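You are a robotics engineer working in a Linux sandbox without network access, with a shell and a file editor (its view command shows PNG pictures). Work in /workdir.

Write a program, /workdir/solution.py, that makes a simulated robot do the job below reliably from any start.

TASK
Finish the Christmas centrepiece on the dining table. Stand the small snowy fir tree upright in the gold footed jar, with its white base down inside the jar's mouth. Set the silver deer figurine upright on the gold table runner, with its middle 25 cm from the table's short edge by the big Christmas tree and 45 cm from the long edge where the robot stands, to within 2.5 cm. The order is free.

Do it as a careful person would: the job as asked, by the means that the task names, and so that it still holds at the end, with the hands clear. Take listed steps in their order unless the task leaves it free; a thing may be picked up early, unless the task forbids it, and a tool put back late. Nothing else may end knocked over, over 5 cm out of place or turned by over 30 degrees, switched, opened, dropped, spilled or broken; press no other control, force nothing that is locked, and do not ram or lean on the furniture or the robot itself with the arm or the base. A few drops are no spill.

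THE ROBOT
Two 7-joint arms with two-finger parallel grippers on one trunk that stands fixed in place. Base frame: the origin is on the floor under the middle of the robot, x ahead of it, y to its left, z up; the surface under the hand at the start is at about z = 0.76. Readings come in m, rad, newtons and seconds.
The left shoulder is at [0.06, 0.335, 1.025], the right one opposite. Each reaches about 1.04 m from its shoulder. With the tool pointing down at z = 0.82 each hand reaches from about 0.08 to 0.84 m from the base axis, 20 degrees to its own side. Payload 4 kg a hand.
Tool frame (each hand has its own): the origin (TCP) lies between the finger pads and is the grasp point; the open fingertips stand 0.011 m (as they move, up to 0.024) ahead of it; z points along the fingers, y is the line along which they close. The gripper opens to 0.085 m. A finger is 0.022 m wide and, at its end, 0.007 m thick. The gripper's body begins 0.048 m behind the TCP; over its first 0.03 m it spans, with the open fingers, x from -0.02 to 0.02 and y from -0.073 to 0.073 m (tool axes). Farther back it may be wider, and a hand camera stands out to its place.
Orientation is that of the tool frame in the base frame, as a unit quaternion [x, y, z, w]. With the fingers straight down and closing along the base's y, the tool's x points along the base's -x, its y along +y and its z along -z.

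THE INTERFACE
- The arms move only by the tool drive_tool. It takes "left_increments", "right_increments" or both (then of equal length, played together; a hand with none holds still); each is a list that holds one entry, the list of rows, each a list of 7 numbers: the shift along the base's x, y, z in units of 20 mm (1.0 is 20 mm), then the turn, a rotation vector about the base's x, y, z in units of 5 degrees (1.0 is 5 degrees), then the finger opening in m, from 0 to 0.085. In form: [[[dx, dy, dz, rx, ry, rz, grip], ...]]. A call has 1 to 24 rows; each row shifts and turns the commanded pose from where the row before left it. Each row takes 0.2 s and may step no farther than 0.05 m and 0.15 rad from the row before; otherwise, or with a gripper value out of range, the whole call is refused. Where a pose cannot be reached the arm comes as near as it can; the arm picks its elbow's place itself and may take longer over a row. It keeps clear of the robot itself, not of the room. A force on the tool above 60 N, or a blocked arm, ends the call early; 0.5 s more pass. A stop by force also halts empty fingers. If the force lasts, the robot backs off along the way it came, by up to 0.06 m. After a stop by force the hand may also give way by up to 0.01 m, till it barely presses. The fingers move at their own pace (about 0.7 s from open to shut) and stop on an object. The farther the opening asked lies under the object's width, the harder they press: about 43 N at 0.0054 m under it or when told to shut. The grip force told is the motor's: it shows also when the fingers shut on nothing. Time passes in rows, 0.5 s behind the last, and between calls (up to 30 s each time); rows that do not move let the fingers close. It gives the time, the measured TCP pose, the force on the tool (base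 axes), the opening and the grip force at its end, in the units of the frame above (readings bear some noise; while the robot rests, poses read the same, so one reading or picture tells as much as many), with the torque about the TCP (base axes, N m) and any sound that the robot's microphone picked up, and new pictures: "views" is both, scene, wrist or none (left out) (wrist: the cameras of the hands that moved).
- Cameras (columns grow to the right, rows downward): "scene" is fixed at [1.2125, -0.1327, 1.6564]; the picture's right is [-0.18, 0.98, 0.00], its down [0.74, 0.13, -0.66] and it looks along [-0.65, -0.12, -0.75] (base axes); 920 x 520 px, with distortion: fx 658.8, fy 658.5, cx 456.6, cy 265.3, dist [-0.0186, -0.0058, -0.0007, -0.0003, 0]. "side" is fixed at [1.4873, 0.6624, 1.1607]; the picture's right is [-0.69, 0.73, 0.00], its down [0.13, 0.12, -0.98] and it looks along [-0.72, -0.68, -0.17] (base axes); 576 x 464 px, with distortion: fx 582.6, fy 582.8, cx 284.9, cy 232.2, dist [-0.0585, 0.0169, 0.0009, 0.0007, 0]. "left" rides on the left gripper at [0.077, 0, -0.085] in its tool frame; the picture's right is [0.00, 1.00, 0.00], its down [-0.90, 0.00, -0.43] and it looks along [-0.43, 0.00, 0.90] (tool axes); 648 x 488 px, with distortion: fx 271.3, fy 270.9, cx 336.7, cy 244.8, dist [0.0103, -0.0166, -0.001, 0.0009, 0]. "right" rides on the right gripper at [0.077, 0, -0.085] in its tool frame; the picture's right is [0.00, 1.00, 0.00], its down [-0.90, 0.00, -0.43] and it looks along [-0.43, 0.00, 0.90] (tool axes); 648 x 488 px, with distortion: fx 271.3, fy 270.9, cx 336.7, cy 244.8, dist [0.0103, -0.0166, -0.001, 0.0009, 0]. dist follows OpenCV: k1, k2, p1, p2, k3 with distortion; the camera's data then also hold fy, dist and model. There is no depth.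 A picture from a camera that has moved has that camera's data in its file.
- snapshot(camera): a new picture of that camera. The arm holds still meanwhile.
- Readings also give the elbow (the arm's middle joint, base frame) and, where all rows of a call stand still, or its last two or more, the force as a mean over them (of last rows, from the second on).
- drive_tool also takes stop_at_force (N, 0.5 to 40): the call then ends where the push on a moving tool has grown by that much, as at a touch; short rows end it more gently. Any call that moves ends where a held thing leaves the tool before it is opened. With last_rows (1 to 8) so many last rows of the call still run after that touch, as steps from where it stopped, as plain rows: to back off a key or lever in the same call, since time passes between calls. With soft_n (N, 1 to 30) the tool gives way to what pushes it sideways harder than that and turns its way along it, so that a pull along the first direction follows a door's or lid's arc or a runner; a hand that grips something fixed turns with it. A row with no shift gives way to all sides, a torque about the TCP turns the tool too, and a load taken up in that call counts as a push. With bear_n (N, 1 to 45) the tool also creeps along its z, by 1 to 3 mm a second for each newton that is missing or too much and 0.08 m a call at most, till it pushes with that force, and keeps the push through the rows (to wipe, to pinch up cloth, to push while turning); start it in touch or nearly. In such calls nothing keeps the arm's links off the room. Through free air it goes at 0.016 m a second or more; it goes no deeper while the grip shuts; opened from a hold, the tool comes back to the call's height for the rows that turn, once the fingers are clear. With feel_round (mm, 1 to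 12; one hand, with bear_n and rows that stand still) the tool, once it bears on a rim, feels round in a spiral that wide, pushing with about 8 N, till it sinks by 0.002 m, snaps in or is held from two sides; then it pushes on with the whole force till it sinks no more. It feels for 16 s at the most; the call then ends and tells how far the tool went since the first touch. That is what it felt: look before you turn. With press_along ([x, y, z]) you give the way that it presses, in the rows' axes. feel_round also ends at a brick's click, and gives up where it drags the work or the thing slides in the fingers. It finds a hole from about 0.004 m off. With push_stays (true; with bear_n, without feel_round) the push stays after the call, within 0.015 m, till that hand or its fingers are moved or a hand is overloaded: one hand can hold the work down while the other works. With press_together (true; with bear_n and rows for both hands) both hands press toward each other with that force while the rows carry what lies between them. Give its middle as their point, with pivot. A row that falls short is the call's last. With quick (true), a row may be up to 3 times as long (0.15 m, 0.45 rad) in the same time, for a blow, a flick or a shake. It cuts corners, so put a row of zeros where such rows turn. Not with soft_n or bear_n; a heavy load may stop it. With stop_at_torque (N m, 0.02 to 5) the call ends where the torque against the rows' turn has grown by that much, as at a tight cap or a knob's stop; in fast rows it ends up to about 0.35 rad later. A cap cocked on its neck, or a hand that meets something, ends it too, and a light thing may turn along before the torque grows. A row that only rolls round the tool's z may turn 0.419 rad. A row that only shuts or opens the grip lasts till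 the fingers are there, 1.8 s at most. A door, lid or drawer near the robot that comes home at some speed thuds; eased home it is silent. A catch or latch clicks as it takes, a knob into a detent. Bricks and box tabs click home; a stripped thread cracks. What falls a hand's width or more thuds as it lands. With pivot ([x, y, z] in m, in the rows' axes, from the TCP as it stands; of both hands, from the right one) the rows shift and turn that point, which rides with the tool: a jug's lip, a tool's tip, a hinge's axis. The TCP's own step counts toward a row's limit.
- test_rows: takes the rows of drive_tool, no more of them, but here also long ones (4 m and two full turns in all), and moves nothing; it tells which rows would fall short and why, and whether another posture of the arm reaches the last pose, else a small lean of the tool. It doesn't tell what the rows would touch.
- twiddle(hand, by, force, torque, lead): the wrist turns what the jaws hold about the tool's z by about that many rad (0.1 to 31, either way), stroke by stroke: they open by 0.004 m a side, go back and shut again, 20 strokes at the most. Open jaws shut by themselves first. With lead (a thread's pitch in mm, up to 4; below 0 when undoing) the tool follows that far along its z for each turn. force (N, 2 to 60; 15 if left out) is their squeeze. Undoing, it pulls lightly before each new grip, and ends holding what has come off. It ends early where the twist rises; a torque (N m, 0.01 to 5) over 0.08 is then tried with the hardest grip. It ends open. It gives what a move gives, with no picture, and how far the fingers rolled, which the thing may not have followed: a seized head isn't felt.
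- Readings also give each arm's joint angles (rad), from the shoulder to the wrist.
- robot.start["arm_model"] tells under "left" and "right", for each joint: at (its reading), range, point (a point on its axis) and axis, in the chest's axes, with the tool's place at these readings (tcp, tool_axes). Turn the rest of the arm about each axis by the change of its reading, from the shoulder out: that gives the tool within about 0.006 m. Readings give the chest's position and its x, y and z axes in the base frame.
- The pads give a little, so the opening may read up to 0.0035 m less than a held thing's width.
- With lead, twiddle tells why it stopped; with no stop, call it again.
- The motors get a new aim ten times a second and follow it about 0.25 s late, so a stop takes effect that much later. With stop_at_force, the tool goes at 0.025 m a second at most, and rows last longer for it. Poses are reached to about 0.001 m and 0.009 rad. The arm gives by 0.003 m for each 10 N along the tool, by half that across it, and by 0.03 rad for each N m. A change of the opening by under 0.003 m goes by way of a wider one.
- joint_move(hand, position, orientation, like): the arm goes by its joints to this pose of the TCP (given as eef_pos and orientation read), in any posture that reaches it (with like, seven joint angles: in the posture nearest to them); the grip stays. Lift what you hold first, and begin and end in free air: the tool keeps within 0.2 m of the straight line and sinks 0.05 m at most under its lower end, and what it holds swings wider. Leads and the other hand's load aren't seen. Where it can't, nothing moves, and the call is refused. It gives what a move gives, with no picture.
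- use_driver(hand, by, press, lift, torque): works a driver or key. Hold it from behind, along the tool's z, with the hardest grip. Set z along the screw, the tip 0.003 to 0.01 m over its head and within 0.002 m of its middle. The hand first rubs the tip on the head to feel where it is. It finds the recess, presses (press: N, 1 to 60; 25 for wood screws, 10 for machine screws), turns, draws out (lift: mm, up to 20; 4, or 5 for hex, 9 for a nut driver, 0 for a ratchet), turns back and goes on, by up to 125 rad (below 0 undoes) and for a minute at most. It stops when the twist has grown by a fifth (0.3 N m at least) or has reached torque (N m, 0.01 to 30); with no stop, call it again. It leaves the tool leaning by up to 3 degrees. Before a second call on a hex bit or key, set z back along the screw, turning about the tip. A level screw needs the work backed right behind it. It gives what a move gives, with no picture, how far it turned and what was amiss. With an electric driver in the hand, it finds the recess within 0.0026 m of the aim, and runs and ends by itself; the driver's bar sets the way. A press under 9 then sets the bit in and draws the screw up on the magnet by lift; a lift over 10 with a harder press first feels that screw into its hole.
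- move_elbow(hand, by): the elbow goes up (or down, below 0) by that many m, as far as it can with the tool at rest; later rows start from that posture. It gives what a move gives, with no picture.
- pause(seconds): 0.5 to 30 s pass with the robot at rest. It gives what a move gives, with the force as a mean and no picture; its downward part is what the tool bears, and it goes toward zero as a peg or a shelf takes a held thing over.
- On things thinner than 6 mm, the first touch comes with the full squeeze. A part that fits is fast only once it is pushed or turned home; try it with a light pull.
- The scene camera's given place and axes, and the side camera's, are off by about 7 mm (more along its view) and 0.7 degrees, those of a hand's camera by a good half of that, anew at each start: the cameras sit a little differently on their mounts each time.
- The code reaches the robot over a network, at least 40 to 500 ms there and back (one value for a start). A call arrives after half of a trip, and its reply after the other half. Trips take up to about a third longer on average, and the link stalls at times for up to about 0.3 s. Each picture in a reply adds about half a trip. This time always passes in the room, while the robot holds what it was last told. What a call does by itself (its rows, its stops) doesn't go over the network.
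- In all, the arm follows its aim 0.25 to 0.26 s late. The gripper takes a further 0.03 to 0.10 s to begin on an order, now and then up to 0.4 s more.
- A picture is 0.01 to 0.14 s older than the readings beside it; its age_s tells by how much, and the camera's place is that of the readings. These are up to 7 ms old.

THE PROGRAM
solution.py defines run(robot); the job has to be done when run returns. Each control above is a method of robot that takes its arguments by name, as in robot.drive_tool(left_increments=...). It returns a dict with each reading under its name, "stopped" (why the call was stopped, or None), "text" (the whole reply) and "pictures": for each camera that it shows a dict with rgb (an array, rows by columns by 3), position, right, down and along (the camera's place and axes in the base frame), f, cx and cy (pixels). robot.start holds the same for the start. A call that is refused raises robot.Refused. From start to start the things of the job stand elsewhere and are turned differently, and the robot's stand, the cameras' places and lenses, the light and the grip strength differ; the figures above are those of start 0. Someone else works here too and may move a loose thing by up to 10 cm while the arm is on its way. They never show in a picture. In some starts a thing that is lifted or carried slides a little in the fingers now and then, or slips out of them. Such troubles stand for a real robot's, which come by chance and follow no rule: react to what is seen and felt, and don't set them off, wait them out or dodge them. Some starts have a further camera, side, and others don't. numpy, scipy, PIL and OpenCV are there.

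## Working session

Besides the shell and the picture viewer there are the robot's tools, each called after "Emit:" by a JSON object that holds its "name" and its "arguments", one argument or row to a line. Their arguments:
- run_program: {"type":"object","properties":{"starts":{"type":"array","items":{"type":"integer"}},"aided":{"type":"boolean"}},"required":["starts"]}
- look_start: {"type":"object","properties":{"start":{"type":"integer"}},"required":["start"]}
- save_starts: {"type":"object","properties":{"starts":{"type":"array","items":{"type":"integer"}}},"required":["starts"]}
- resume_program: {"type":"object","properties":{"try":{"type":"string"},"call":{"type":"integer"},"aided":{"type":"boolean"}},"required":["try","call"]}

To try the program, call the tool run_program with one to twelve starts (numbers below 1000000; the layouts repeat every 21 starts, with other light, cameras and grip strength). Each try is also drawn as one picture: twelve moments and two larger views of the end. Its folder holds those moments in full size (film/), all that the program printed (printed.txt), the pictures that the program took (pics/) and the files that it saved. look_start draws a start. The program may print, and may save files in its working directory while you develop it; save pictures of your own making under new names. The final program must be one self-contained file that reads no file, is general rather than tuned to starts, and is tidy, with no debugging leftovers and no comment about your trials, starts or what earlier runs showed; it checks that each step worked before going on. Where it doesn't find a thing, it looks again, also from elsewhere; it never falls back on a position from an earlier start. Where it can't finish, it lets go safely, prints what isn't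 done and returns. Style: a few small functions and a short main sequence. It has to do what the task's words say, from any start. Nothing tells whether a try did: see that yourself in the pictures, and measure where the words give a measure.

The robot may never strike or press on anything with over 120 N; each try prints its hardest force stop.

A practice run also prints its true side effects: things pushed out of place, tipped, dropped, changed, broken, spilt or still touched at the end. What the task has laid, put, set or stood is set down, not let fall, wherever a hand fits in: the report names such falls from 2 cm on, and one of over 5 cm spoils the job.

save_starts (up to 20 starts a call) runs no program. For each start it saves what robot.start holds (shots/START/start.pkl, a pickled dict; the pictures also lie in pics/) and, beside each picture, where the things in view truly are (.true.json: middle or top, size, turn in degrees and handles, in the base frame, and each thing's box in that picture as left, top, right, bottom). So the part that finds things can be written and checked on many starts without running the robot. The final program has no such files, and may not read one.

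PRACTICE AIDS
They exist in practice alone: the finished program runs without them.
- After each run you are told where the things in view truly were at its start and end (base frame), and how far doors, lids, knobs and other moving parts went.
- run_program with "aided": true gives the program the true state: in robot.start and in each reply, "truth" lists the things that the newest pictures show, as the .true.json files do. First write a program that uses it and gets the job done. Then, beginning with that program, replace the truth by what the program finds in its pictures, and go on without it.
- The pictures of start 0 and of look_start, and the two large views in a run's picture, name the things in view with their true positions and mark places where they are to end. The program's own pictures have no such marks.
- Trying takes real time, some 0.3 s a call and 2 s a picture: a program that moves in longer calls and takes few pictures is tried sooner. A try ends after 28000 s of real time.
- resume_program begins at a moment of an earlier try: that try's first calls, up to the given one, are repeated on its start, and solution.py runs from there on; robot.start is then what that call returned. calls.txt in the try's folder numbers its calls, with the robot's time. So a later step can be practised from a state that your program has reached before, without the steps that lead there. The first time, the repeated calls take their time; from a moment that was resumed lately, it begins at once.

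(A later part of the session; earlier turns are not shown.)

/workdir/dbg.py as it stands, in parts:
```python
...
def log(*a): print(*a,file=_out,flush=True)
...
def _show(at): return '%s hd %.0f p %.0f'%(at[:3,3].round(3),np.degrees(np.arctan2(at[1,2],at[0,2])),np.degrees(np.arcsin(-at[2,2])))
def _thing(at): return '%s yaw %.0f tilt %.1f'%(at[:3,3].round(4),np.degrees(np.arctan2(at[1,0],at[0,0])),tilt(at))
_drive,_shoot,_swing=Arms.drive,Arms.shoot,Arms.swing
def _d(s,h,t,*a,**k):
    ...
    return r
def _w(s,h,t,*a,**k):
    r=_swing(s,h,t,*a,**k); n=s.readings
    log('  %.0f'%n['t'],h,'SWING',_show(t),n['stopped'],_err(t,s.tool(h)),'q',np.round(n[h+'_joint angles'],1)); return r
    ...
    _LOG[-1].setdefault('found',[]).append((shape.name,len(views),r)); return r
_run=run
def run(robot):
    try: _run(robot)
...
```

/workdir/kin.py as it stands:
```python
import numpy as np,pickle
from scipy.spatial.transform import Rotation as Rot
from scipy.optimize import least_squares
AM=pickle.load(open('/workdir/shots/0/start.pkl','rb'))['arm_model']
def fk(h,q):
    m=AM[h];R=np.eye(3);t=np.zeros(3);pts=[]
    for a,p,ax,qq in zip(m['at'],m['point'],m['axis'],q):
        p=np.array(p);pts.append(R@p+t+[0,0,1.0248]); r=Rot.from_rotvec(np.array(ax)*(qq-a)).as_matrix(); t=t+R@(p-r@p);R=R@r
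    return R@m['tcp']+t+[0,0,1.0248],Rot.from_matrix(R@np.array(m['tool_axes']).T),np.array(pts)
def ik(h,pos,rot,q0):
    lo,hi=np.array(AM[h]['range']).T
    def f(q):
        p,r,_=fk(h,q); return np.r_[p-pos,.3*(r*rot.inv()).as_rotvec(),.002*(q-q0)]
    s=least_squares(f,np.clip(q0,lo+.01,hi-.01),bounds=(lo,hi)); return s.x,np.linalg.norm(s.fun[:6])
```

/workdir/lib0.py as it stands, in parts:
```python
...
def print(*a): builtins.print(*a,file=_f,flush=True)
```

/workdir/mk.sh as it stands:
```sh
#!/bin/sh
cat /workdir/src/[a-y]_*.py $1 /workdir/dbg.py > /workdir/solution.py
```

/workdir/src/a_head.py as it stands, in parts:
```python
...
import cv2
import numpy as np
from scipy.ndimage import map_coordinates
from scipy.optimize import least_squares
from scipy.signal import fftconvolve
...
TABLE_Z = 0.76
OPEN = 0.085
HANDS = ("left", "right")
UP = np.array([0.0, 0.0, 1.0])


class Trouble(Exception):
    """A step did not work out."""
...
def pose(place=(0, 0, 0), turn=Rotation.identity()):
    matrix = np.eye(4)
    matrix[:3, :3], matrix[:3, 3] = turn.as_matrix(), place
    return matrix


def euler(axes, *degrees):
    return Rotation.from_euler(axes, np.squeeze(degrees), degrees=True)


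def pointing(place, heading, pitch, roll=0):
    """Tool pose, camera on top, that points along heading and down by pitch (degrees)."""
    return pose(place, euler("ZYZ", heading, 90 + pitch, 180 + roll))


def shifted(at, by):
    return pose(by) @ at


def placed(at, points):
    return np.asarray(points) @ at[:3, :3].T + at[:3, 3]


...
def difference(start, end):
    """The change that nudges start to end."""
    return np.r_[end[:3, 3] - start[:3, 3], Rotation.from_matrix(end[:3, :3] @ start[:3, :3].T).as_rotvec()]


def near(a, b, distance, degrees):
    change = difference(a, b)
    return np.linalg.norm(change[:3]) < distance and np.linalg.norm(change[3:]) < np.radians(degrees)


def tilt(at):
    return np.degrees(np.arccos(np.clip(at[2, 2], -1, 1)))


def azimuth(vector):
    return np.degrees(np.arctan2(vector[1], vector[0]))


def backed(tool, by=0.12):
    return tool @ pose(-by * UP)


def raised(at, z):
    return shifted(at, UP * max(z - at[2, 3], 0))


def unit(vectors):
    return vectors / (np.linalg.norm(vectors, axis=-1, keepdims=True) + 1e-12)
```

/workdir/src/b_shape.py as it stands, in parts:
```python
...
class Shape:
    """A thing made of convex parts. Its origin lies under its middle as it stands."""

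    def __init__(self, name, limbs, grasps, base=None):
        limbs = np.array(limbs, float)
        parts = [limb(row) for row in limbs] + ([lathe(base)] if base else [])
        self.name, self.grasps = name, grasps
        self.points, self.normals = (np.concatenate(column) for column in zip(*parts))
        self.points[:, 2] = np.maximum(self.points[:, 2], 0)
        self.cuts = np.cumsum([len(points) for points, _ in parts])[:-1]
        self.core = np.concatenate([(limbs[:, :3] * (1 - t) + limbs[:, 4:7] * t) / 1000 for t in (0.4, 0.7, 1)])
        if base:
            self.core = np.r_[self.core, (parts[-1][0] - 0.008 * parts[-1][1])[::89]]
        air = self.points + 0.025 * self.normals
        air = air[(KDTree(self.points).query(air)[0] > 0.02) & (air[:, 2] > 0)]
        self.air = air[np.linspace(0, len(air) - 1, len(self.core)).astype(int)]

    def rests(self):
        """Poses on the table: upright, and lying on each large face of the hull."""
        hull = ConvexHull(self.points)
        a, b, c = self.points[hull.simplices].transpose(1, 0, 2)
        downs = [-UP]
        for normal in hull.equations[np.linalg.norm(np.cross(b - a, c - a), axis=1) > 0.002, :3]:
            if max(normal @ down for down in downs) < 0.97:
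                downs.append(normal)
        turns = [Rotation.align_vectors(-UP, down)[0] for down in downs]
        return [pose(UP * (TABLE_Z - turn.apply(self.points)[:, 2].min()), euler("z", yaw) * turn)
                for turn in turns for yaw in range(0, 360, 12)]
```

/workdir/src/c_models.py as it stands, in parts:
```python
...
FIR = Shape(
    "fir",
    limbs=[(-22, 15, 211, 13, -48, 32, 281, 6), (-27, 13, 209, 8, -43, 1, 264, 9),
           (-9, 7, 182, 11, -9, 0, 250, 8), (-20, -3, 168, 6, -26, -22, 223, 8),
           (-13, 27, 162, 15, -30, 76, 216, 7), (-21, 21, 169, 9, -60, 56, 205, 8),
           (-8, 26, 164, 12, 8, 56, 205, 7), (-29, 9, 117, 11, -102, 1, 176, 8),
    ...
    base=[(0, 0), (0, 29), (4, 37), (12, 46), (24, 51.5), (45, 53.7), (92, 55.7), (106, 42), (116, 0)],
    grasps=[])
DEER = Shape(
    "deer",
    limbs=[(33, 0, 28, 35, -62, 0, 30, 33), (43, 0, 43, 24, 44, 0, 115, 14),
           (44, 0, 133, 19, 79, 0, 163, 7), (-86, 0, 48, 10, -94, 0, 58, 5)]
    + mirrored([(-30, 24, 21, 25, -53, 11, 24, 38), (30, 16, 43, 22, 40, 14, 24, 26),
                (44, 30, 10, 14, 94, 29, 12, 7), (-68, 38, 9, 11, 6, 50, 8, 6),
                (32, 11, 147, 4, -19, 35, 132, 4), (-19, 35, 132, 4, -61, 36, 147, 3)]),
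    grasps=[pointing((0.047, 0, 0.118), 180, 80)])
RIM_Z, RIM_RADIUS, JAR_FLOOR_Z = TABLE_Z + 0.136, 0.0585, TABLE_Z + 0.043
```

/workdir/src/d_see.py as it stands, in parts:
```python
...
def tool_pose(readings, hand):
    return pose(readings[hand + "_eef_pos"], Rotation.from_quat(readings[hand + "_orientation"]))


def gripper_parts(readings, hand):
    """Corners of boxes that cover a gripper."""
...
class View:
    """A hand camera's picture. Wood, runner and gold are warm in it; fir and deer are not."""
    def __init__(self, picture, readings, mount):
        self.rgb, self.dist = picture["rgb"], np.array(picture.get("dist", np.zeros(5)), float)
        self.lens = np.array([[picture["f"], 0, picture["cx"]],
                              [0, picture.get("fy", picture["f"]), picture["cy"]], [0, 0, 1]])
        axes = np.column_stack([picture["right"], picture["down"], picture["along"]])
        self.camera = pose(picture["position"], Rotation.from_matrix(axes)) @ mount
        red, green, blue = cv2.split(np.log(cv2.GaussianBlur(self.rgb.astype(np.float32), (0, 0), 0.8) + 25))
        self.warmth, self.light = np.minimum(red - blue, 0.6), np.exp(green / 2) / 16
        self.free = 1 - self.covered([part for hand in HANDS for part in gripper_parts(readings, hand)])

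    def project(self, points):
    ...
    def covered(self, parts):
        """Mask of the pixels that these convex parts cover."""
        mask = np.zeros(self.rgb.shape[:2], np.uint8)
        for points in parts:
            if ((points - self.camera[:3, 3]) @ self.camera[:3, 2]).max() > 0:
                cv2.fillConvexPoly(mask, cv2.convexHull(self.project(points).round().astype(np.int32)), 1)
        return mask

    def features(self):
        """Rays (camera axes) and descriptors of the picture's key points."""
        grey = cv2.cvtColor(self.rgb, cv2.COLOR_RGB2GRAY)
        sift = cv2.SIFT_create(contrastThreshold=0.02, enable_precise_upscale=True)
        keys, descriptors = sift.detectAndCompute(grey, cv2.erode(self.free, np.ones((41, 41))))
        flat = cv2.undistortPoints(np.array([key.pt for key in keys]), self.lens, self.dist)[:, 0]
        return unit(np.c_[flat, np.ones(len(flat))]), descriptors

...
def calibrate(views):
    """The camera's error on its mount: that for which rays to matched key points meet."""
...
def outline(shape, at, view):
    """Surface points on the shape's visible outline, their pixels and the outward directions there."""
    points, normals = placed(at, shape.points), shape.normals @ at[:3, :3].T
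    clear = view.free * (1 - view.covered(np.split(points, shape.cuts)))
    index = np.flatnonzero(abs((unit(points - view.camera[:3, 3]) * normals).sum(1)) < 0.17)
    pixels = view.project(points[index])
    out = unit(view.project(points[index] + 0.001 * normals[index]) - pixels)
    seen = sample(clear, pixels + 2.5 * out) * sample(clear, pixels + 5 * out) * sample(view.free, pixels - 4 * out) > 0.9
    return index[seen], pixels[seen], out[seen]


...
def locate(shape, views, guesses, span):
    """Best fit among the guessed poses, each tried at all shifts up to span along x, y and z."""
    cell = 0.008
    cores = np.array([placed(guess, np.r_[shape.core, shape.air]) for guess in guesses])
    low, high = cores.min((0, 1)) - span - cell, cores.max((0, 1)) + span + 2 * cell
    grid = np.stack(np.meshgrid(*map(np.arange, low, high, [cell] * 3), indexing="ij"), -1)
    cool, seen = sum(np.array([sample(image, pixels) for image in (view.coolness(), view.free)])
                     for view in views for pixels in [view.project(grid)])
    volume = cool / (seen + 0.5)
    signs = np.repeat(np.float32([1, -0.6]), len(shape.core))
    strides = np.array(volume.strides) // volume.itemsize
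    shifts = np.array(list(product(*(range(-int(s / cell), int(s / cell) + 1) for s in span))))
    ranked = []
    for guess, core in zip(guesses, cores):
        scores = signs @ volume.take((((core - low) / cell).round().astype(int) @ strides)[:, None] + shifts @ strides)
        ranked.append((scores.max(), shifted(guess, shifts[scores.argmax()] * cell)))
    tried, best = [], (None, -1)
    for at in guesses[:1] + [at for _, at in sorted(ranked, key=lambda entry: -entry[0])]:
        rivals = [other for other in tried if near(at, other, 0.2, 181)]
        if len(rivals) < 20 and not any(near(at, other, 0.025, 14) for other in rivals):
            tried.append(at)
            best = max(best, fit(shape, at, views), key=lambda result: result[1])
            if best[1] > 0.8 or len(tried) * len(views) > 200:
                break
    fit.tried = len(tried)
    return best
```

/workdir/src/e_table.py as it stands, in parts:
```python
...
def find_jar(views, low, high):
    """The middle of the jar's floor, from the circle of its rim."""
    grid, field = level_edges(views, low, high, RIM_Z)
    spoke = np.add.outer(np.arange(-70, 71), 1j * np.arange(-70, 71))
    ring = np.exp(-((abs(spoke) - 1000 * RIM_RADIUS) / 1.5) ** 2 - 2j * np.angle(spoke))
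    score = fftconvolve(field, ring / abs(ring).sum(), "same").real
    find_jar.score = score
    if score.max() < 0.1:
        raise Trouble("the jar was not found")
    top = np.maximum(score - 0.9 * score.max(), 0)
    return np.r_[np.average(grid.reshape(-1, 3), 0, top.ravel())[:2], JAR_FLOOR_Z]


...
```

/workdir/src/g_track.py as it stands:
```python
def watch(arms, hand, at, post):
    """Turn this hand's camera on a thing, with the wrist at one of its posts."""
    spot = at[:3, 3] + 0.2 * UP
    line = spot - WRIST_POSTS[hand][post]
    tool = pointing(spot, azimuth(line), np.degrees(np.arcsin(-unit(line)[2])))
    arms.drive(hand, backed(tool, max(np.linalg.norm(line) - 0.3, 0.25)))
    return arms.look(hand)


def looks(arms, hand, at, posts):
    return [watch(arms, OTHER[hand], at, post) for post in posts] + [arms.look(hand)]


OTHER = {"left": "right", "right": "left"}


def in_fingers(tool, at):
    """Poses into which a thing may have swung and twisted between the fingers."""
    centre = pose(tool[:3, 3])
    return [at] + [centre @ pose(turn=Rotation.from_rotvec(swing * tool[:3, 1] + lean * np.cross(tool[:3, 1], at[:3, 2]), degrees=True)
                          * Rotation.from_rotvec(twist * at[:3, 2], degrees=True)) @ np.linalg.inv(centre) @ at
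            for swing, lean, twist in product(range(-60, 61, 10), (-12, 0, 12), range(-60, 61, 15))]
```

```bash
cd /workdir && grep -v shot runs/012_start18/out.txt | head -24 | sed -E 's/F \[[^]]*\] gap [0-9.]*//' | cut -c1-150; python -c "
from kin import *
np.set_printoptions(precision=3,suppress=True)
print(np.array(AM['right']['range']).T); p,r,pts=fk('right',AM['right']['at']); print(np.linalg.norm(pts-p,axis=1), np.linalg.norm(pts[1]-pts[3]),np.linalg.norm(pts[5]-pts[3]),pts[1])"; grep -h LOCATE runs/01[12]_*/out.txt | grep "fir 10"
```

```text
  1 left [0.473 0.268 1.17 ] hd 0 p 90 OK [ 0.1  1.3 -0.8 -0.1 -0.1  0. ]  q [-0.4  0.4 -0.8  1.1  0.3  1.7  2.8]  
  3 right [ 0.522 -0.148  1.17 ] hd 90 p 90 OK [ 0.1 -1.   1.3  0.  -0.1 -0.1]  q [ 0.1  0.5 -0.7  0.8  0.4  1.9  2.6]  
  5 left SWING [0.42 0.22 1.17] hd 0 p 90 None [ 0.  -0.1 -0.2  0.1  0.  -0.1] q [-0.   0.2 -0.4  1.3  0.1  1.7  2.8]
  7 right SWING [ 0.42 -0.2   1.17] hd 0 p 90 None [-0.3  0.   0.2  0.1 -0.3  0.1] q [-0.2  0.2 -0.8  1.3  0.2  1.7  2.6]
  7 left [0.42 0.22 1.17] hd 0 p 90 OK [ 0.1  0.  -0.2  0.   0.  -0.1]  q [-0.   0.2 -0.4  1.3  0.1  1.7  2.8]  
  13 left [0.33 0.2  1.17] hd -90 p 85 OK [ 0.6 -0.6  0.4 -0.1 -0.1  0.2]  q [-0.  -0.1 -0.3  1.5 -0.1  1.6  1.2]  
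  18 left [0.34 0.13 1.17] hd -50 p 55 OK [-0.9  0.3  0.5 -0.1  0.   0.1]  q [-0.1 -0.4 -0.3  1.9 -0.5  1.1  0.8]  
  22 left [0.5  0.2  1.15] hd 0 p 45 OK [-1.   0.3  0.3 -0.   0.2  0.1]  q [-0.9 -0.3 -1.1  1.9 -0.1  0.6 -0.2]  
  27 left [0.5  0.2  1.17] hd -45 p 55 OK [-1.1 -0.2 -0.8  0.1 -0.   0.2]  q [-0.3  0.  -0.3  1.6 -0.5  1.1  0.9]  
  32 right [ 0.42 -0.2   1.17] hd 0 p 90 OK [ 0.4  0.2  0.  -0.   0.3  0.1]  q [-0.2  0.2 -0.8  1.2  0.2  1.7  2.6]  
  38 right [ 0.33 -0.25  1.17] hd 90 p 65 OK [ 0.3 -0.4  0.2  0.6  0.1 -0.1]  q [-0.6 -0.1 -0.4  1.6 -0.5  1.7  1.8]  
  44 right [ 0.34 -0.12  1.17] hd 10 p 55 OK [-0.6 -0.6 -0.2  0.  -0.3 -0.1]  q [-0.9 -0.8 -0.7  1.8 -0.7  1.3  0.4]  
  48 right [ 0.62 -0.15  1.17] hd 10 p 45 OK [-0.6 -4.3  1.6  0.1  0.2 -0. ]  q [-1.8 -0.5 -1.5  1.6 -0.9  0.9  0.6]  
  53 right [ 0.45 -0.3   1.17] hd 45 p 55 OK [-0.8 -1.7  0.2  0.3 -0.4 -0.1]  q [-1.5 -0.1 -0.9  1.7 -0.7  1.4  1.4]  
LOCATE fir 10 [ 0.549 -0.151  0.759] yaw -90 tilt 0.4 q 0.87 3.7s
  65 right [ 0.475 -0.122  1.049] hd -0 p 45 OK [-0.8 -3.2  0.6  0.1 -0.5  0. ]  q [-1.5 -1.2 -0.9  2.1 -1.4  1.2  0.7]  
  66 left [0.446 0.098 1.136] hd -67 p 33 OK [-0.   0.  -0.8 -0.1 -0.2  0.6]  q [-0.3  0.  -0.3  2.  -1.1  1.   1.8]  
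LOCATE fir 2 [ 0.547 -0.148  0.759] yaw -90 tilt 0.8 q 0.84 0.4s
  73 right [ 0.476 -0.124  1.05 ] hd 1 p 46 OK [-0.  -1.5  1.2  0.2 -0.1  0.1]  q [-1.5 -1.2 -0.9  2.1 -1.4  1.2  0.7]  
  76 right [ 0.559 -0.123  0.964] hd 1 p 46 OK [ 0.3 -0.7  0.7  0.2 -0.1  0.1]  q [-1.7 -1.3 -1.2  2.1 -1.7  1.1  0.8]  
  77 left [0.446 0.098 1.135] hd -68 p 33 OK [ 0.2 -0.4 -1.4 -0.3 -0.1  0.1]  q [-0.3  0.  -0.3  2.  -1.1  1.   1.8]  
  83 right [ 0.559 -0.123  0.964] hd 1 p 46 OK [ 0.3 -0.9  1.7  0.1 -0.3  0. ]  q [-1.7 -1.3 -1.2  2.1 -1.7  1.1  0.8]  
  85 right [ 0.559 -0.123  0.994] hd 1 p 46 OK [ 0.9 -0.5  0.3  0.1 -0.3  0. ]  q [-1.7 -1.2 -1.2  2.  -1.6  1.2  0.7]  
  86 left [0.446 0.098 1.135] hd -68 p 33 OK [ 0.1 -0.4 -1.4 -0.3 -0.1  0.1]  q [-0.3  0.  -0.3  2.  -1.1  1.   1.8]  
[[-3.054 -2.199 -3.054  0.035 -3.054 -2.042 -3.054]
 [ 3.054  2.199  3.054  2.531  3.054  2.042  3.054]]
[0.445 0.41  0.368 0.436 0.326 0.31  0.142] 0.42076940240469 0.31437579423358913 [ 0.056 -0.334  1.025]
LOCATE fir 10 [ 0.549 -0.201  0.76 ] yaw -90 tilt 0.4 q 0.89 3.8s
LOCATE fir 10 [ 0.549 -0.152  0.76 ] yaw -90 tilt 0.5 q 0.84 5.3s
LOCATE fir 10 [ 0.499 -0.203  0.76 ] yaw -90 tilt 0.5 q 0.90 3.9s
LOCATE fir 10 [ 0.499 -0.102  0.76 ] yaw -90 tilt 0.6 q 0.82 4.4s
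LOCATE fir 10 [ 0.549 -0.201  0.759] yaw -90 tilt 0.4 q 0.91 3.8s
LOCATE fir 10 [ 0.549 -0.151  0.759] yaw -90 tilt 0.4 q 0.87 3.7s
LOCATE fir 10 [ 0.549 -0.152  0.761] yaw -90 tilt 0.5 q 0.84 3.5s
LOCATE fir 10 [ 0.499 -0.203  0.76 ] yaw -90 tilt 0.7 q 0.90 3.6s
```

```bash
cd /workdir && rm src/g_track.py && python - <<'EOF'
s=open('src/a_head.py').read()
s=s.replace('''HANDS = ("left", "right")
''','''HANDS = ("left", "right")
OTHER = {"left": "right", "right": "left"}
SIDE = {"left": 1, "right": -1}
''')
s=s.replace("import numpy as np\n","import numpy as np\nfrom numpy.linalg import inv, norm\n")
open('src/a_head.py','w').write(s)
s=open('src/b_shape.py').read()
s=s.replace('''def __init__(self, name, limbs, grasps, base=None):
        limbs = np.array(limbs, float)''','''def __init__(self, name, limbs=(), base=None, hands=(), grasps=()):
        limbs = np.array(limbs, float).reshape(-1, 8)''')
s=s.replace('''        self.name, self.grasps = name, grasps
''','''        self.name, self.hands = name, hands
        self.grasps = [pointing(np.divide(place, 1000), heading, pitch, roll)
                       for roll in (0, 180) for *place, heading, pitch in grasps]
''')
s=s.replace('''    def rests(self):''','''    def parts(self, at):
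        return np.split(placed(at, self.points), self.cuts)

    def rests(self, x, y):''')
s=s.replace("pose(UP * (TABLE_Z - turn.apply(self.points)[:, 2].min()),","pose((x, y, TABLE_Z - turn.apply(self.points)[:, 2].min()),")
open('src/b_shape.py','w').write(s)
s=open('src/c_models.py').read()
s=s.replace("    grasps=[])",'''    hands=("right", "left"),
    grasps=[(-27, 10, *rest) for rest in [
        (232, 70, 45), (232, 55, 45), (232, 85, 45), (232, 40, 45), (222, 75, 70), (240, 85, 90), (235, 170, 90),
        (225, 170, 75), (218, 170, 60), (228, 175, 45), (228, 215, 45), (208, 245, 45), (205, 278, 45)]])''')
s=s.replace("    grasps=[pointing((0.047, 0, 0.118), 180, 80)])",'''    hands=("left", "right"),
    grasps=[(47, 0, 117, 180, 80), (47, 0, 116, 180, 90), (44, 0, 85, 90, 30), (44, 0, 85, -90, 30)])
JAR = Shape("jar", base=[(0, 37), (35, 50), (70, 82), (100, 78), (136, 61)])''')
open('src/c_models.py','w').write(s)
s=open('src/d_see.py').read()
s=s.replace("view.covered(np.split(points, shape.cuts))","view.covered(shape.parts(at))")
s=s.replace("    cell = 0.008\n","    cell, span = 0.008, np.array(span)\n")
open('src/d_see.py','w').write(s)
s=open('src/e_table.py').read()
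s=s.replace('''"""The middle of the jar's floor, from the circle of its rim."""''','''"""The jar's pose, from the circle of its rim, or None."""''')
s=s.replace('''    if score.max() < 0.1:
        raise Trouble("the jar was not found")
''','''    if score.max() < 0.22:
        return None
''')
s=s.replace("return np.r_[np.average(grid.reshape(-1, 3), 0, top.ravel())[:2], JAR_FLOOR_Z]","return pose([*np.average(grid.reshape(-1, 3), 0, top.ravel())[:2], TABLE_Z])")
open('src/e_table.py','w').write(s)
import glob
for f in glob.glob('src/*.py'):
    s=open(f).read().replace('np.linalg.norm','norm').replace('np.linalg.inv','inv'); open(f,'w').write(s)
EOF
cat > src/f_arms.py <<'EOF'
# ---------------------------------------------------------------- moving

HIGH = 1.17
WRIST = 0.31
POSTURE = [0, 0, -0.3, 1.5, 0.1, 1.3, -0.5]
TOUR = [(0.42, 0.22, 1.2, 0, 70), (0.58, 0.16, HIGH, -5, 45), (0.42, 0.2, HIGH, -45, 55),
        (0.33, 0.22, HIGH, -90, 70), (0.42, 0.2, HIGH, -175, 90)]
WRIST_POSTS = {"left": [(0.35, 0.33, 1.3), (0.62, 0.33, 1.3)], "right": [(0.3, -0.5, 1.35), (0.5, -0.5, 1.35)]}


def tour(hand):
    """Poses from which a hand's camera overlooks the table. The first is its home."""
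    return [pointing((x, SIDE[hand] * y, z), SIDE[hand] * heading, pitch) for x, y, z, heading, pitch in TOUR]


class Arms:
    """The robot, with its latest readings and what each hand was last told."""

    def __init__(self, robot):
        self.robot, self.readings = robot, robot.start
        self.aim = {hand: self.tool(hand) for hand in HANDS}
        self.grip = dict.fromkeys(HANDS, OPEN)
        self.mount = {}

    def tool(self, hand):
        return tool_pose(self.readings, hand)

    def holds(self, hand):
        return self.grip[hand] == 0 and self.readings[hand + "_finger_gap"] > 0.005

    def rows(self, hand, changes):
        rows = [np.r_[change[:3] / 0.02, np.degrees(change[3:]) / 5, self.grip[hand]].tolist() for change in changes]
        return {hand + "_increments": [rows]}

    def can(self, hand, path):
        reply = self.robot.test_rows(**self.rows(hand, map(difference, [self.aim[hand]] + path, path)))
        return "every row is in reach" in reply["text"]

    def drive(self, hand, target, step=0.04, **stop):
        """Go straight to the target in rows of this length. Tells whether the hand got there."""
        change = difference(self.aim[hand], target)
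        count = int(max(norm(change[:3]), norm(change[3:]) / 3.5) / step) + 1
        for done in range(0, count, 24):
            self.readings = self.robot.drive_tool(**self.rows(hand, [change / count] * min(24, count - done)), **stop)
            if self.readings["stopped"]:
                break
        arrived = not self.readings["stopped"] and near(self.tool(hand), target, 0.008, 3)
        self.aim[hand] = target if arrived else self.tool(hand)
        return arrived

    def fingers(self, hand, opening):
        self.grip[hand] = opening
        self.drive(hand, self.aim[hand])

    def home(self, hand):
        """Rise, then go home by the joints, which also unwinds the arm."""
        target = tour(hand)[0]
        self.drive(hand, raised(self.aim[hand], HIGH))
        self.readings = self.robot.joint_move(hand=hand, position=target[:3, 3].tolist(), like=POSTURE,
                                              orientation=Rotation.from_matrix(target[:3, :3]).as_quat().tolist())
        self.aim[hand] = self.tool(hand)

    def shoot(self, hand):
        self.readings = self.robot.pause(seconds=0.5)
        return self.robot.snapshot(camera=hand)["pictures"][hand], self.readings

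    def look(self, hand):
        return View(*self.shoot(hand), self.mount[hand])

    def watch(self, hand, at, post):
        """Look at a thing from the side, with the wrist at one of its posts."""
        spot = at[:3, 3] + 0.2 * UP
        line = spot - WRIST_POSTS[hand][post]
        tool = pointing(spot, azimuth(line), np.degrees(np.arcsin(-unit(line)[2])))
        self.drive(hand, backed(tool, max(norm(line) - WRIST, 0.25)))
        return self.look(hand)

    def survey(self, offset):
        """Look over the table with both hands, calibrating their cameras the first time."""
        views = []
        for hand in HANDS:
            self.drive(hand, raised(self.aim[hand], HIGH))
        for hand in HANDS:
            self.home(hand)
        for hand in HANDS:
            shots = []
            for stop in tour(hand):
                self.drive(hand, shifted(stop, offset))
                shots.append(self.shoot(hand))
            self.home(hand)
            if hand not in self.mount:
                self.mount[hand] = calibrate([View(*shot, pose()) for shot in shots])
            views += [View(*shot, self.mount[hand]) for shot in shots]
        return views


EOF
cat > src/g_scene.py <<'EOF'
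# ---------------------------------------------------------------- keeping track of things

GOOD_FIT = 0.62
DEER_SPOT = (0.45, -0.25, 0.002)


def in_fingers(tool, at):
    """Poses into which a thing may have swung and twisted between the fingers."""
    pinch, axis = tool[:3, 1], at[:3, 2]
    turns = [Rotation.from_rotvec(swing * pinch + lean * np.cross(pinch, axis), degrees=True)
             * Rotation.from_rotvec(twist * axis, degrees=True)
             for swing, lean, twist in product(range(-70, 71, 10), (-15, 0, 15), range(-60, 61, 15))]
    return [pose(tool[:3, 3], turn) @ shifted(at, -tool[:3, 3]) for turn in turns]


class Table:
    """The table's corner, and where the things on it were last seen."""

    def __init__(self, arms):
        self.arms, self.corner, self.at = arms, None, {}

    def others(self, shape):
        return [part for other, at in self.at.items() if other is not shape for part in other.parts(at)]

    def see(self, shape, views, guesses, span):
        at, share = locate(shape, views, guesses, span)
        if share > GOOD_FIT:
            self.at[shape] = at
        return share > GOOD_FIT

    def see_jar(self, views):
        middle, span = (self.at[JAR][:2, 3], 0.2) if JAR in self.at else (np.array([0.75, -0.1]), 0.35)
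        at = find_jar(views, middle - span, middle + span)
        if at is not None:
            self.at[JAR] = at
        return at is not None

    def survey(self, wanted):
        """Search the whole table, and again from other places while something needed is missing."""
        for offset in ((0, 0, 0), (-0.03, 0.04, 0.06), (0.04, -0.03, 0.1)):
            views = self.arms.survey(offset)
            if self.corner is None:
                self.corner = find_corner(views)
            seen = [shape for shape in (FIR, DEER) if self.see(shape, views, shape.rests(0.55, 0), (0.35, 0.5, 0))]
            if self.see_jar(views) and self.corner is not None and wanted in seen:
                return
        raise Trouble(f"the {wanted.name}, the jar or the table's corner was not found")

    def see_again(self, shape, views, guesses, span):
        """Like see, for a thing near its last place; the other things are blanked out."""
        at = self.at[shape]
        for view in views:
            view.hide([part for part in self.others(shape) if part[:, 2].max() > at[2, 3]])
        return self.see(shape, views, [at] + guesses, span)

    def find(self, shape):
        """Find a thing that no hand holds: about its last place, else anywhere."""
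        if shape in self.at:
            at = self.at[shape]
            views = [self.arms.watch(hand, at, post) for hand in HANDS for post in (1, 0)]
            if self.see_again(shape, views, shape.rests(*at[:2, 3]), (0.2, 0.2, 0)):
                return
        self.survey(shape)

    def follow(self, hand, shape, posts=(0,)):
        """Measure a thing at or in this hand, with the other hand watching. Gives the side views."""
        at = self.at[shape]
        guesses = in_fingers(self.arms.aim[hand], at) if self.arms.holds(hand) else []
        for posts in (posts, (1, 0)):
            views = [self.arms.watch(OTHER[hand], at, post) for post in posts]
            if self.see_again(shape, views + [self.arms.look(hand)], guesses, [0.017] * 3):
                return views
        raise Trouble(f"the {shape.name} is not where it was expected")

    def goals(self, shape):
        """End poses, the best first. The fir turns its bare side to the ornaments beside the jar."""
        if shape is FIR:
            floor = pose([*self.at[JAR][:2, 3], JAR_FLOOR_Z], Rotation.from_matrix(self.corner[:3, :3]))
            return [floor @ pose(turn=euler("z", yaw)) for yaw in (-70, -55, -85, -40)]
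        return [self.corner @ pose(DEER_SPOT, euler("z", 170 + yaw)) for yaw in sorted(range(-180, 180, 20), key=abs)]

    def stopovers(self, shape):
        """Upright poses on the nearest free spot of bare table, for taking a new grip."""
        taken = KDTree(np.concatenate(self.others(shape))[:, :2])
        spot = min((self.corner @ pose((0.21, y, 0)) for y in np.arange(-0.75, -0.15, 0.03)),
                   key=lambda at: norm(at[:2, 3] - self.at[shape][:2, 3]) - 10 * min(taken.query(at[:2, 3])[0], 0.16))
        return [spot @ pose(turn=euler("z", yaw - 30)) for yaw in sorted(range(-180, 180, 30), key=abs)]

    def is_done(self, shape):
        off = self.at[shape][:3, 3] - self.goals(shape)[0][:3, 3]
        return norm(off[:2]) < 0.015 and abs(off[2]) < 0.012 and tilt(self.at[shape]) < 7


EOF
cat > src/h_work.py <<'EOF'
# ---------------------------------------------------------------- planning

def has_room(table, hand, shape, tool):
    """Whether the arm is at ease there, and clear of the other arm, the things and the decorations."""
    wrist = backed(tool, WRIST)[:3, 3]
    depth, beside, _ = placed(inv(table.corner), wrist)
    x, y, z = placed(inv(tool), np.concatenate(table.others(shape))).T
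    return (0.26 < norm(wrist - (0.06, SIDE[hand] * 0.335, 1.025)) < 0.72 and depth < 0.41 and beside < 0
            and norm(wrist - WRIST_POSTS[OTHER[hand]][0]) > 0.3 and tool[2, 2] < -0.2
            and tool[2, 3] - 0.06 * abs(tool[2, 1]) > TABLE_Z + 0.02
            and not np.any((abs(x) < 0.025) & (abs(y) < 0.06) & (z < 0.015) | (np.hypot(x, y) < 0.09) & (z < -0.06)))


def carry_height(table, shape, end):
    """Height for a thing's base that clears whatever stands near its way."""
    points = np.concatenate(table.others(shape))
    way = KDTree(np.linspace(table.at[shape][:2, 3], end[:2, 3], 30))
    return points[way.query(points[:, :2])[0] < 0.12, 2].max(initial=TABLE_Z) + 0.03


def feasible(table, hand, shape, grasp, end):
    """Whether the hand can get to this grasp, and with it carry the thing to that end."""
    start, finish = table.at[shape] @ grasp, end @ grasp
    above = raised(end, carry_height(table, shape, end)) @ grasp
    path = [raised(start, above[2, 3]), above, finish, backed(finish)]
    if not table.arms.holds(hand):
        path = [raised(backed(start), HIGH), backed(start), start] + path
    return all(has_room(table, hand, shape, tool) for tool in path) and table.arms.can(hand, path)


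def plan(table, shape, hands, grasps):
    """A hand, a grasp and an end pose: at the goal if that is in reach, else at a stopover."""
    stopovers = table.stopovers(shape)
    for ends in (table.goals(shape), stopovers[:3], stopovers[3:5], stopovers[5:]):
        for hand, end, grasp in product(hands, ends, grasps):
            if feasible(table, hand, shape, grasp, end):
                return hand, grasp, end
    raise Trouble(f"there is no way to move the {shape.name}")


# ---------------------------------------------------------------- the job

def reach_for(table, hand, shape, grasp):
    """Put the open fingers round a thing, checking on the way that it is still there."""
    arms = table.arms
    arms.watch(OTHER[hand], table.at[shape], 0)
    arms.drive(hand, raised(backed(table.at[shape] @ grasp), HIGH))
    table.follow(hand, shape)
    for distance in (0.12, 0.06, 0):
        expected = table.at[shape]
        if not arms.drive(hand, backed(expected @ grasp, distance), 0.01, stop_at_force=6):
            raise Trouble(f"the hand was stopped on its way to the {shape.name}")
        table.follow(hand, shape)
        if not near(table.at[shape] @ grasp, expected @ grasp, 0.008 + distance / 5, 10):
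            raise Trouble(f"the {shape.name} has moved")


def move_held(table, hand, shape, target, step, **stop):
    """Move the held thing to the target pose, then measure where it really is."""
    arms = table.arms
    grasp = inv(table.at[shape]) @ arms.aim[hand]
    arms.drive(hand, target @ grasp, step, **stop)
    table.at[shape] = arms.aim[hand] @ inv(grasp)
    if not arms.holds(hand):
        raise Trouble(f"the {shape.name} is not in the fingers")
    by_jar = shape is FIR and norm((table.at[FIR] - table.at[JAR])[:2, 3]) < 0.15
    views = table.follow(hand, shape, (1, 0) if by_jar else (0,))
    if by_jar and table.at[FIR][2, 3] > RIM_Z and not table.see_jar(views):
        raise Trouble("the jar was not found again")


def steer(table, hand, shape, target, tolerance):
    """Correct until the held thing is seen at target(), which may change with each look."""
    for _ in range(5):
        move_held(table, hand, shape, target(), 0.012)
        if near(table.at[shape], target(), tolerance, 4):
            return
    raise Trouble(f"the {shape.name} could not be lined up")


def carry(table, hand, shape, end):
    """Lift the gripped thing, line it up over its end and lower it until it stands."""
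    for height in sorted({table.at[shape][2, 3] + 0.03, carry_height(table, shape, end)}):
        move_held(table, hand, shape, raised(table.at[shape], height), 0.01)
    _, grasp, end = plan(table, shape, [hand], [inv(table.at[shape]) @ table.arms.aim[hand]])
    height = carry_height(table, shape, end)
    move_held(table, hand, shape, raised(table.arms.aim[hand], height + grasp[2, 3]) @ inv(grasp), 0.01)
    into_jar = end[2, 3] == JAR_FLOOR_Z

    def over_end(z):
        x, y = (table.at[JAR] if into_jar else end)[:2, 3]
        return shifted(end, (x, y, z) - end[:3, 3])

    steer(table, hand, shape, lambda: over_end(height), 0.01)
    steer(table, hand, shape, lambda: over_end((RIM_Z if into_jar else end[2, 3]) + 0.015), 0.003 if into_jar else 0.005)
    if into_jar:
        move_held(table, hand, shape, over_end(RIM_Z - 0.03), 0.004, stop_at_force=3)
        move_held(table, hand, shape, over_end(end[2, 3] + 0.015), 0.004, stop_at_force=3)
    for _ in range(3):
        move_held(table, hand, shape, over_end(end[2, 3] - 0.002), 0.002, stop_at_force=4)
        if table.at[shape][2, 3] < end[2, 3] + 0.004 and tilt(table.at[shape]) < 5:
            return
    raise Trouble(f"the {shape.name} did not come down")


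def put_back(table, hand, shape, start, grasp):
    """Return a thing that is still held to where it was picked up."""
    arms, tool = table.arms, start @ grasp
    height = max(carry_height(table, shape, start) + grasp[2, 3], tool[2, 3] + 0.03, arms.aim[hand][2, 3])
    arms.drive(hand, raised(arms.aim[hand], height), 0.01)
    arms.drive(hand, raised(tool, height), 0.012)
    arms.drive(hand, shifted(tool, -0.005 * UP), 0.003, stop_at_force=4)


def transfer(table, shape):
    """One pick and place. It ends with the hand open and at home, whatever happens."""
    arms = table.arms
    for hand in HANDS:
        arms.home(hand)
    hand, grasp, end = plan(table, shape, shape.hands, shape.grasps)
    start = table.at[shape]
    try:
        reach_for(table, hand, shape, grasp)
        arms.fingers(hand, 0)
        carry(table, hand, shape, end)
    except Trouble:
        if arms.holds(hand):
            put_back(table, hand, shape, start, grasp)
        raise
    finally:
        arms.fingers(hand, OPEN)
        arms.drive(hand, backed(arms.aim[hand]), 0.01)
        arms.home(hand)


def bring(table, shape):
    """Move a thing until it has been set down at its goal and is seen to stand there."""
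    set_down = False
    for _ in range(9):
        table.find(shape)
        if set_down and table.is_done(shape):
            return
        try:
            transfer(table, shape)
            set_down = True
        except Trouble as trouble:
            print("Trying again:", trouble)
            set_down = False
    raise Trouble("too many attempts")


def run(robot):
    table = Table(Arms(robot))
    for shape in (FIR, DEER):
        try:
            bring(table, shape)
            print(f"The {shape.name} stands in its place.")
        except (Trouble, robot.Refused) as trouble:
            print(f"Not done: the {shape.name} is not in its place ({trouble}).")
EOF
python - <<'EOF'
s=open('/workdir/src/d_see.py').read()
s=s.replace('''        self.free = 1 - self.covered([part for hand in HANDS for part in gripper_parts(readings, hand)])
''','''        self.free = np.ones(red.shape, np.uint8)
        self.hide([part for hand in HANDS for part in gripper_parts(readings, hand)])
''').replace('''    def features(self):''','''    def hide(self, parts):
        self.free *= 1 - self.covered(parts)

    def features(self):''')
open('/workdir/src/d_see.py','w').write(s)
s=open('/workdir/dbg.py').read()
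s=s.replace('Arms.swing','Arms.home').replace('''def _w(s,h,t,*a,**k):
    r=_swing(s,h,t,*a,**k); n=s.readings''','''def _w(s,h):
    r=_swing(s,h); n=s.readings; t=tour(h)[0]''')
s=s.replace("_run=run\n",'''_find_jar=find_jar
def find_jar(views,*a):
    r=_find_jar(views,*a); sc=find_jar.score.copy();i=np.unravel_index(sc.argmax(),sc.shape);m=sc.max();sc[max(i[0]-12,0):i[0]+12,max(i[1]-12,0):i[1]+12]=0
    log('JAR',len(views),None if r is None else r[:2,3].round(4).tolist(),'%.2f %.2f'%(m,sc.max())); return r
_find_corner=find_corner
def find_corner(v):
    r=_find_corner(v); log('CORNER',_thing(r),round(find_corner.dbg[0])); return r
_plan=plan
def plan(table,shape,*a):
    h,g,e=_plan(table,shape,*a); _TAG[0]=shape.name; log('PLAN',shape.name,h,'grasp',_show(g),'end',_thing(e)); return h,g,e
import builtins as _b
def print(*a,**k):
    if not k: _b.print('PRINT',*a,file=_out,flush=True)
    _b.print(*a,**k)
_run=run
''')
open('/workdir/dbg.py','w').write(s)
EOF
./mk.sh; python -c "import solution"; rm -f out.txt
```

```text
(no output)
```

Emit:
{"name": "run_program", "arguments": {
  "starts": [0,5,6],
  "aided": true
}}

```text
start 0: the program ran to its end; ended at 2442 s after 1556 calls; force stops 0; side effects: jar was pushed out of place; picture: runs/013_start0/film.png
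truly, at the start (base frame, m): small snowy fir tree middle [0.553, -0.172, 0.905], turned -90.0 degrees; jar top [0.84, -0.198, 0.803], turned -90.0 degrees; deer figurine middle [0.418, 0.036, 0.844], turned -90.0 degrees; table runner middle [0.846, -0.663, 0.761], its own corners [[0.673, 0.255, 0.761], [0.672, -1.577, 0.761], [1.017, -1.579, 0.761], [1.017, 0.252, 0.761]], 100% lying open; glitter bauble middle [0.496, 0.463, 1.035], turned -11.0 degrees; hammered ball ornament middle [0.716, -0.447, 0.798], turned -120.0 degrees; jar lid middle [0.77, -0.307, 0.816], turned -50.0 degrees
truly, at the end (base frame, m): small snowy fir tree middle [0.635, 0.11, 0.825], turned -160.0 degrees; jar top [0.717, -0.144, 0.803], turned -106.0 degrees; deer figurine middle [0.56, -0.342, 0.844], turned -30.0 degrees; table runner middle [0.846, -0.663, 0.761], its own corners [[0.672, 0.254, 0.761], [0.672, -1.577, 0.761], [1.017, -1.579, 0.761], [1.017, 0.252, 0.761]], 100% lying open
solution.py:746: RuntimeWarning: invalid value encountered in arcsin
  def _show(at): return '%s hd %.0f p %.0f'%(at[:3,3].round(3),np.degrees(np.arctan2(at[1,2],at[0,2])),np.degrees(np.arcsin(-at[2,2])))
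Trying again: the fir did not come down
Trying again: the fir did not come down
Trying again: the jar was not found again
Trying again: there is no way to move the fir
Trying again: there is no way to move the fir
Trying again: there is no way to move the fir
Trying again: there is no way to move the fir
Trying again: there is no way to move the fir
Trying again: there is no way to move the fir
Not done: the fir is not in its place (too many attempts).
Trying again: the deer is not where it was expected
Trying again: the deer is not where it was expected
Trying again: the deer is not where it was expected
Trying again: the deer is not where it was expected
Trying again: the deer is not where it was expected
Trying again: the deer is not where it was expected
Not done: the deer is not in its place (too many attempts).

start 5: the program ran to its end; ended at 1458 s after 1098 calls; force stops 0; side effects: none; picture: runs/013_start5/film.png
truly, at the start (base frame, m): small snowy fir tree middle [0.39, -0.24, 0.905], turned 85.0 degrees; jar top [0.79, -0.198, 0.803], turned -90.0 degrees; deer figurine middle [0.411, 0.18, 0.844], turned -90.0 degrees; table runner middle [0.796, -0.663, 0.761], its own corners [[0.623, 0.255, 0.761], [0.622, -1.577, 0.761], [0.967, -1.579, 0.761], [0.967, 0.252, 0.761]], 100% lying open; glitter bauble middle [0.446, 0.463, 1.035], turned -11.0 degrees; jar lid middle [0.72, -0.307, 0.816], turned -50.0 degrees; hammered ball ornament middle [0.666, -0.447, 0.798], turned -120.0 degrees; pine sprig middle [0.831, -0.353, 0.913], turned -115.0 degrees; footed jar middle [0.79, -0.198, 0.829], turned -90.0 degrees; tuft of snow batting middle [0.816, -0.382, 0.823]; toy sleigh middle [0.807, -0.399, 0.831], turned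 -115.0 degrees
truly, at the end (base frame, m): small snowy fir tree middle [0.374, -0.26, 0.905], turned 100.0 degrees; jar top [0.761, -0.173, 0.803], turned -89.0 degrees; deer figurine middle [0.75, 0.101, 0.846], turned 170.0 degrees; table runner middle [0.796, -0.663, 0.761], its own corners [[0.622, 0.254, 0.761], [0.622, -1.577, 0.761], [0.967, -1.579, 0.761], [0.967, 0.252, 0.761]], 100% lying open; glitter bauble middle [0.446, 0.463, 1.035], turned -11.0 degrees; bauble middle [0.582, 0.601, 1.322], turned 10.0 degrees
solution.py:746: RuntimeWarning: invalid value encountered in arcsin
  def _show(at): return '%s hd %.0f p %.0f'%(at[:3,3].round(3),np.degrees(np.arctan2(at[1,2],at[0,2])),np.degrees(np.arcsin(-at[2,2])))
Trying again: the fir did not come down
Trying again: the hand was stopped on its way to the fir
Trying again: the hand was stopped on its way to the fir
Trying again: the hand was stopped on its way to the fir
Trying again: the hand was stopped on its way to the fir
Trying again: the hand was stopped on its way to the fir
Trying again: the hand was stopped on its way to the fir
Trying again: the hand was stopped on its way to the fir
Trying again: the hand was stopped on its way to the fir
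Not done: the fir is not in its place (too many attempts).
The deer stands in its place.

start 6: the program ran to its end; ended at 2428 s after 1558 calls; force stops 0; side effects: none; picture: runs/013_start6/film.png
truly, at the start (base frame, m): small snowy fir tree middle [0.342, -0.176, 0.905], turned 175.0 degrees; deer figurine middle [0.308, 0.136, 0.844], turned -90.0 degrees; table runner middle [0.746, -0.613, 0.761], its own corners [[0.573, 0.305, 0.761], [0.572, -1.527, 0.761], [0.917, -1.529, 0.761], [0.917, 0.302, 0.761]], 100% lying open; hammered ball ornament middle [0.616, -0.397, 0.798], turned -120.0 degrees; jar lid middle [0.67, -0.257, 0.816], turned -50.0 degrees; pine sprig middle [0.781, -0.303, 0.913], turned -115.0 degrees; glitter bauble middle [0.396, 0.513, 1.035], turned -11.0 degrees; footed jar middle [0.74, -0.148, 0.829], turned -90.0 degrees; tuft of snow batting middle [0.766, -0.332, 0.823]; toy sleigh middle [0.757, -0.349, 0.831], turned -115.0 degrees; marbled platter middle [0.704, -0.559, 0.986], turned -87.0 degrees; plate easel middle [0.677, -0.56, 0.925], turned -87.0 degrees
truly, at the end (base frame, m): small snowy fir tree middle [0.389, -0.207, 0.905], turned 149.0 degrees; jar top [0.733, -0.134, 0.803], turned -98.0 degrees; deer figurine middle [0.313, 0.128, 0.844], turned -88.0 degrees; table runner middle [0.764, -0.637, 0.762], its own corners [[0.79, 0.223, 0.761], [0.572, -1.527, 0.761], [0.917, -1.529, 0.761], [1.072, 0.073, 0.761]], 96% lying open; glitter bauble middle [0.396, 0.513, 1.035], turned -11.0 degrees
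solution.py:746: RuntimeWarning: invalid value encountered in arcsin
  def _show(at): return '%s hd %.0f p %.0f'%(at[:3,3].round(3),np.degrees(np.arctan2(at[1,2],at[0,2])),np.degrees(np.arcsin(-at[2,2])))
Trying again: the fir did not come down
Trying again: the fir did not come down
Trying again: the hand was stopped on its way to the fir
Trying again: the hand was stopped on its way to the fir
Trying again: the hand was stopped on its way to the fir
Trying again: the hand was stopped on its way to the fir
Trying again: the hand was stopped on its way to the fir
Trying again: the hand was stopped on its way to the fir
Trying again: the hand was stopped on its way to the fir
Not done: the fir is not in its place (too many attempts).
Trying again: the hand was stopped on its way to the deer
Trying again: the hand was stopped on its way to the deer
Trying again: the hand was stopped on its way to the deer
Trying again: the hand was stopped on its way to the deer
Trying again: the hand was stopped on its way to the deer
Trying again: the hand was stopped on its way to the deer
Trying again: the deer could not be lined up
Trying again: the hand was stopped on its way to the deer
Trying again: the hand was stopped on its way to the deer
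Not done: the deer is not in its place (too many attempts).
```

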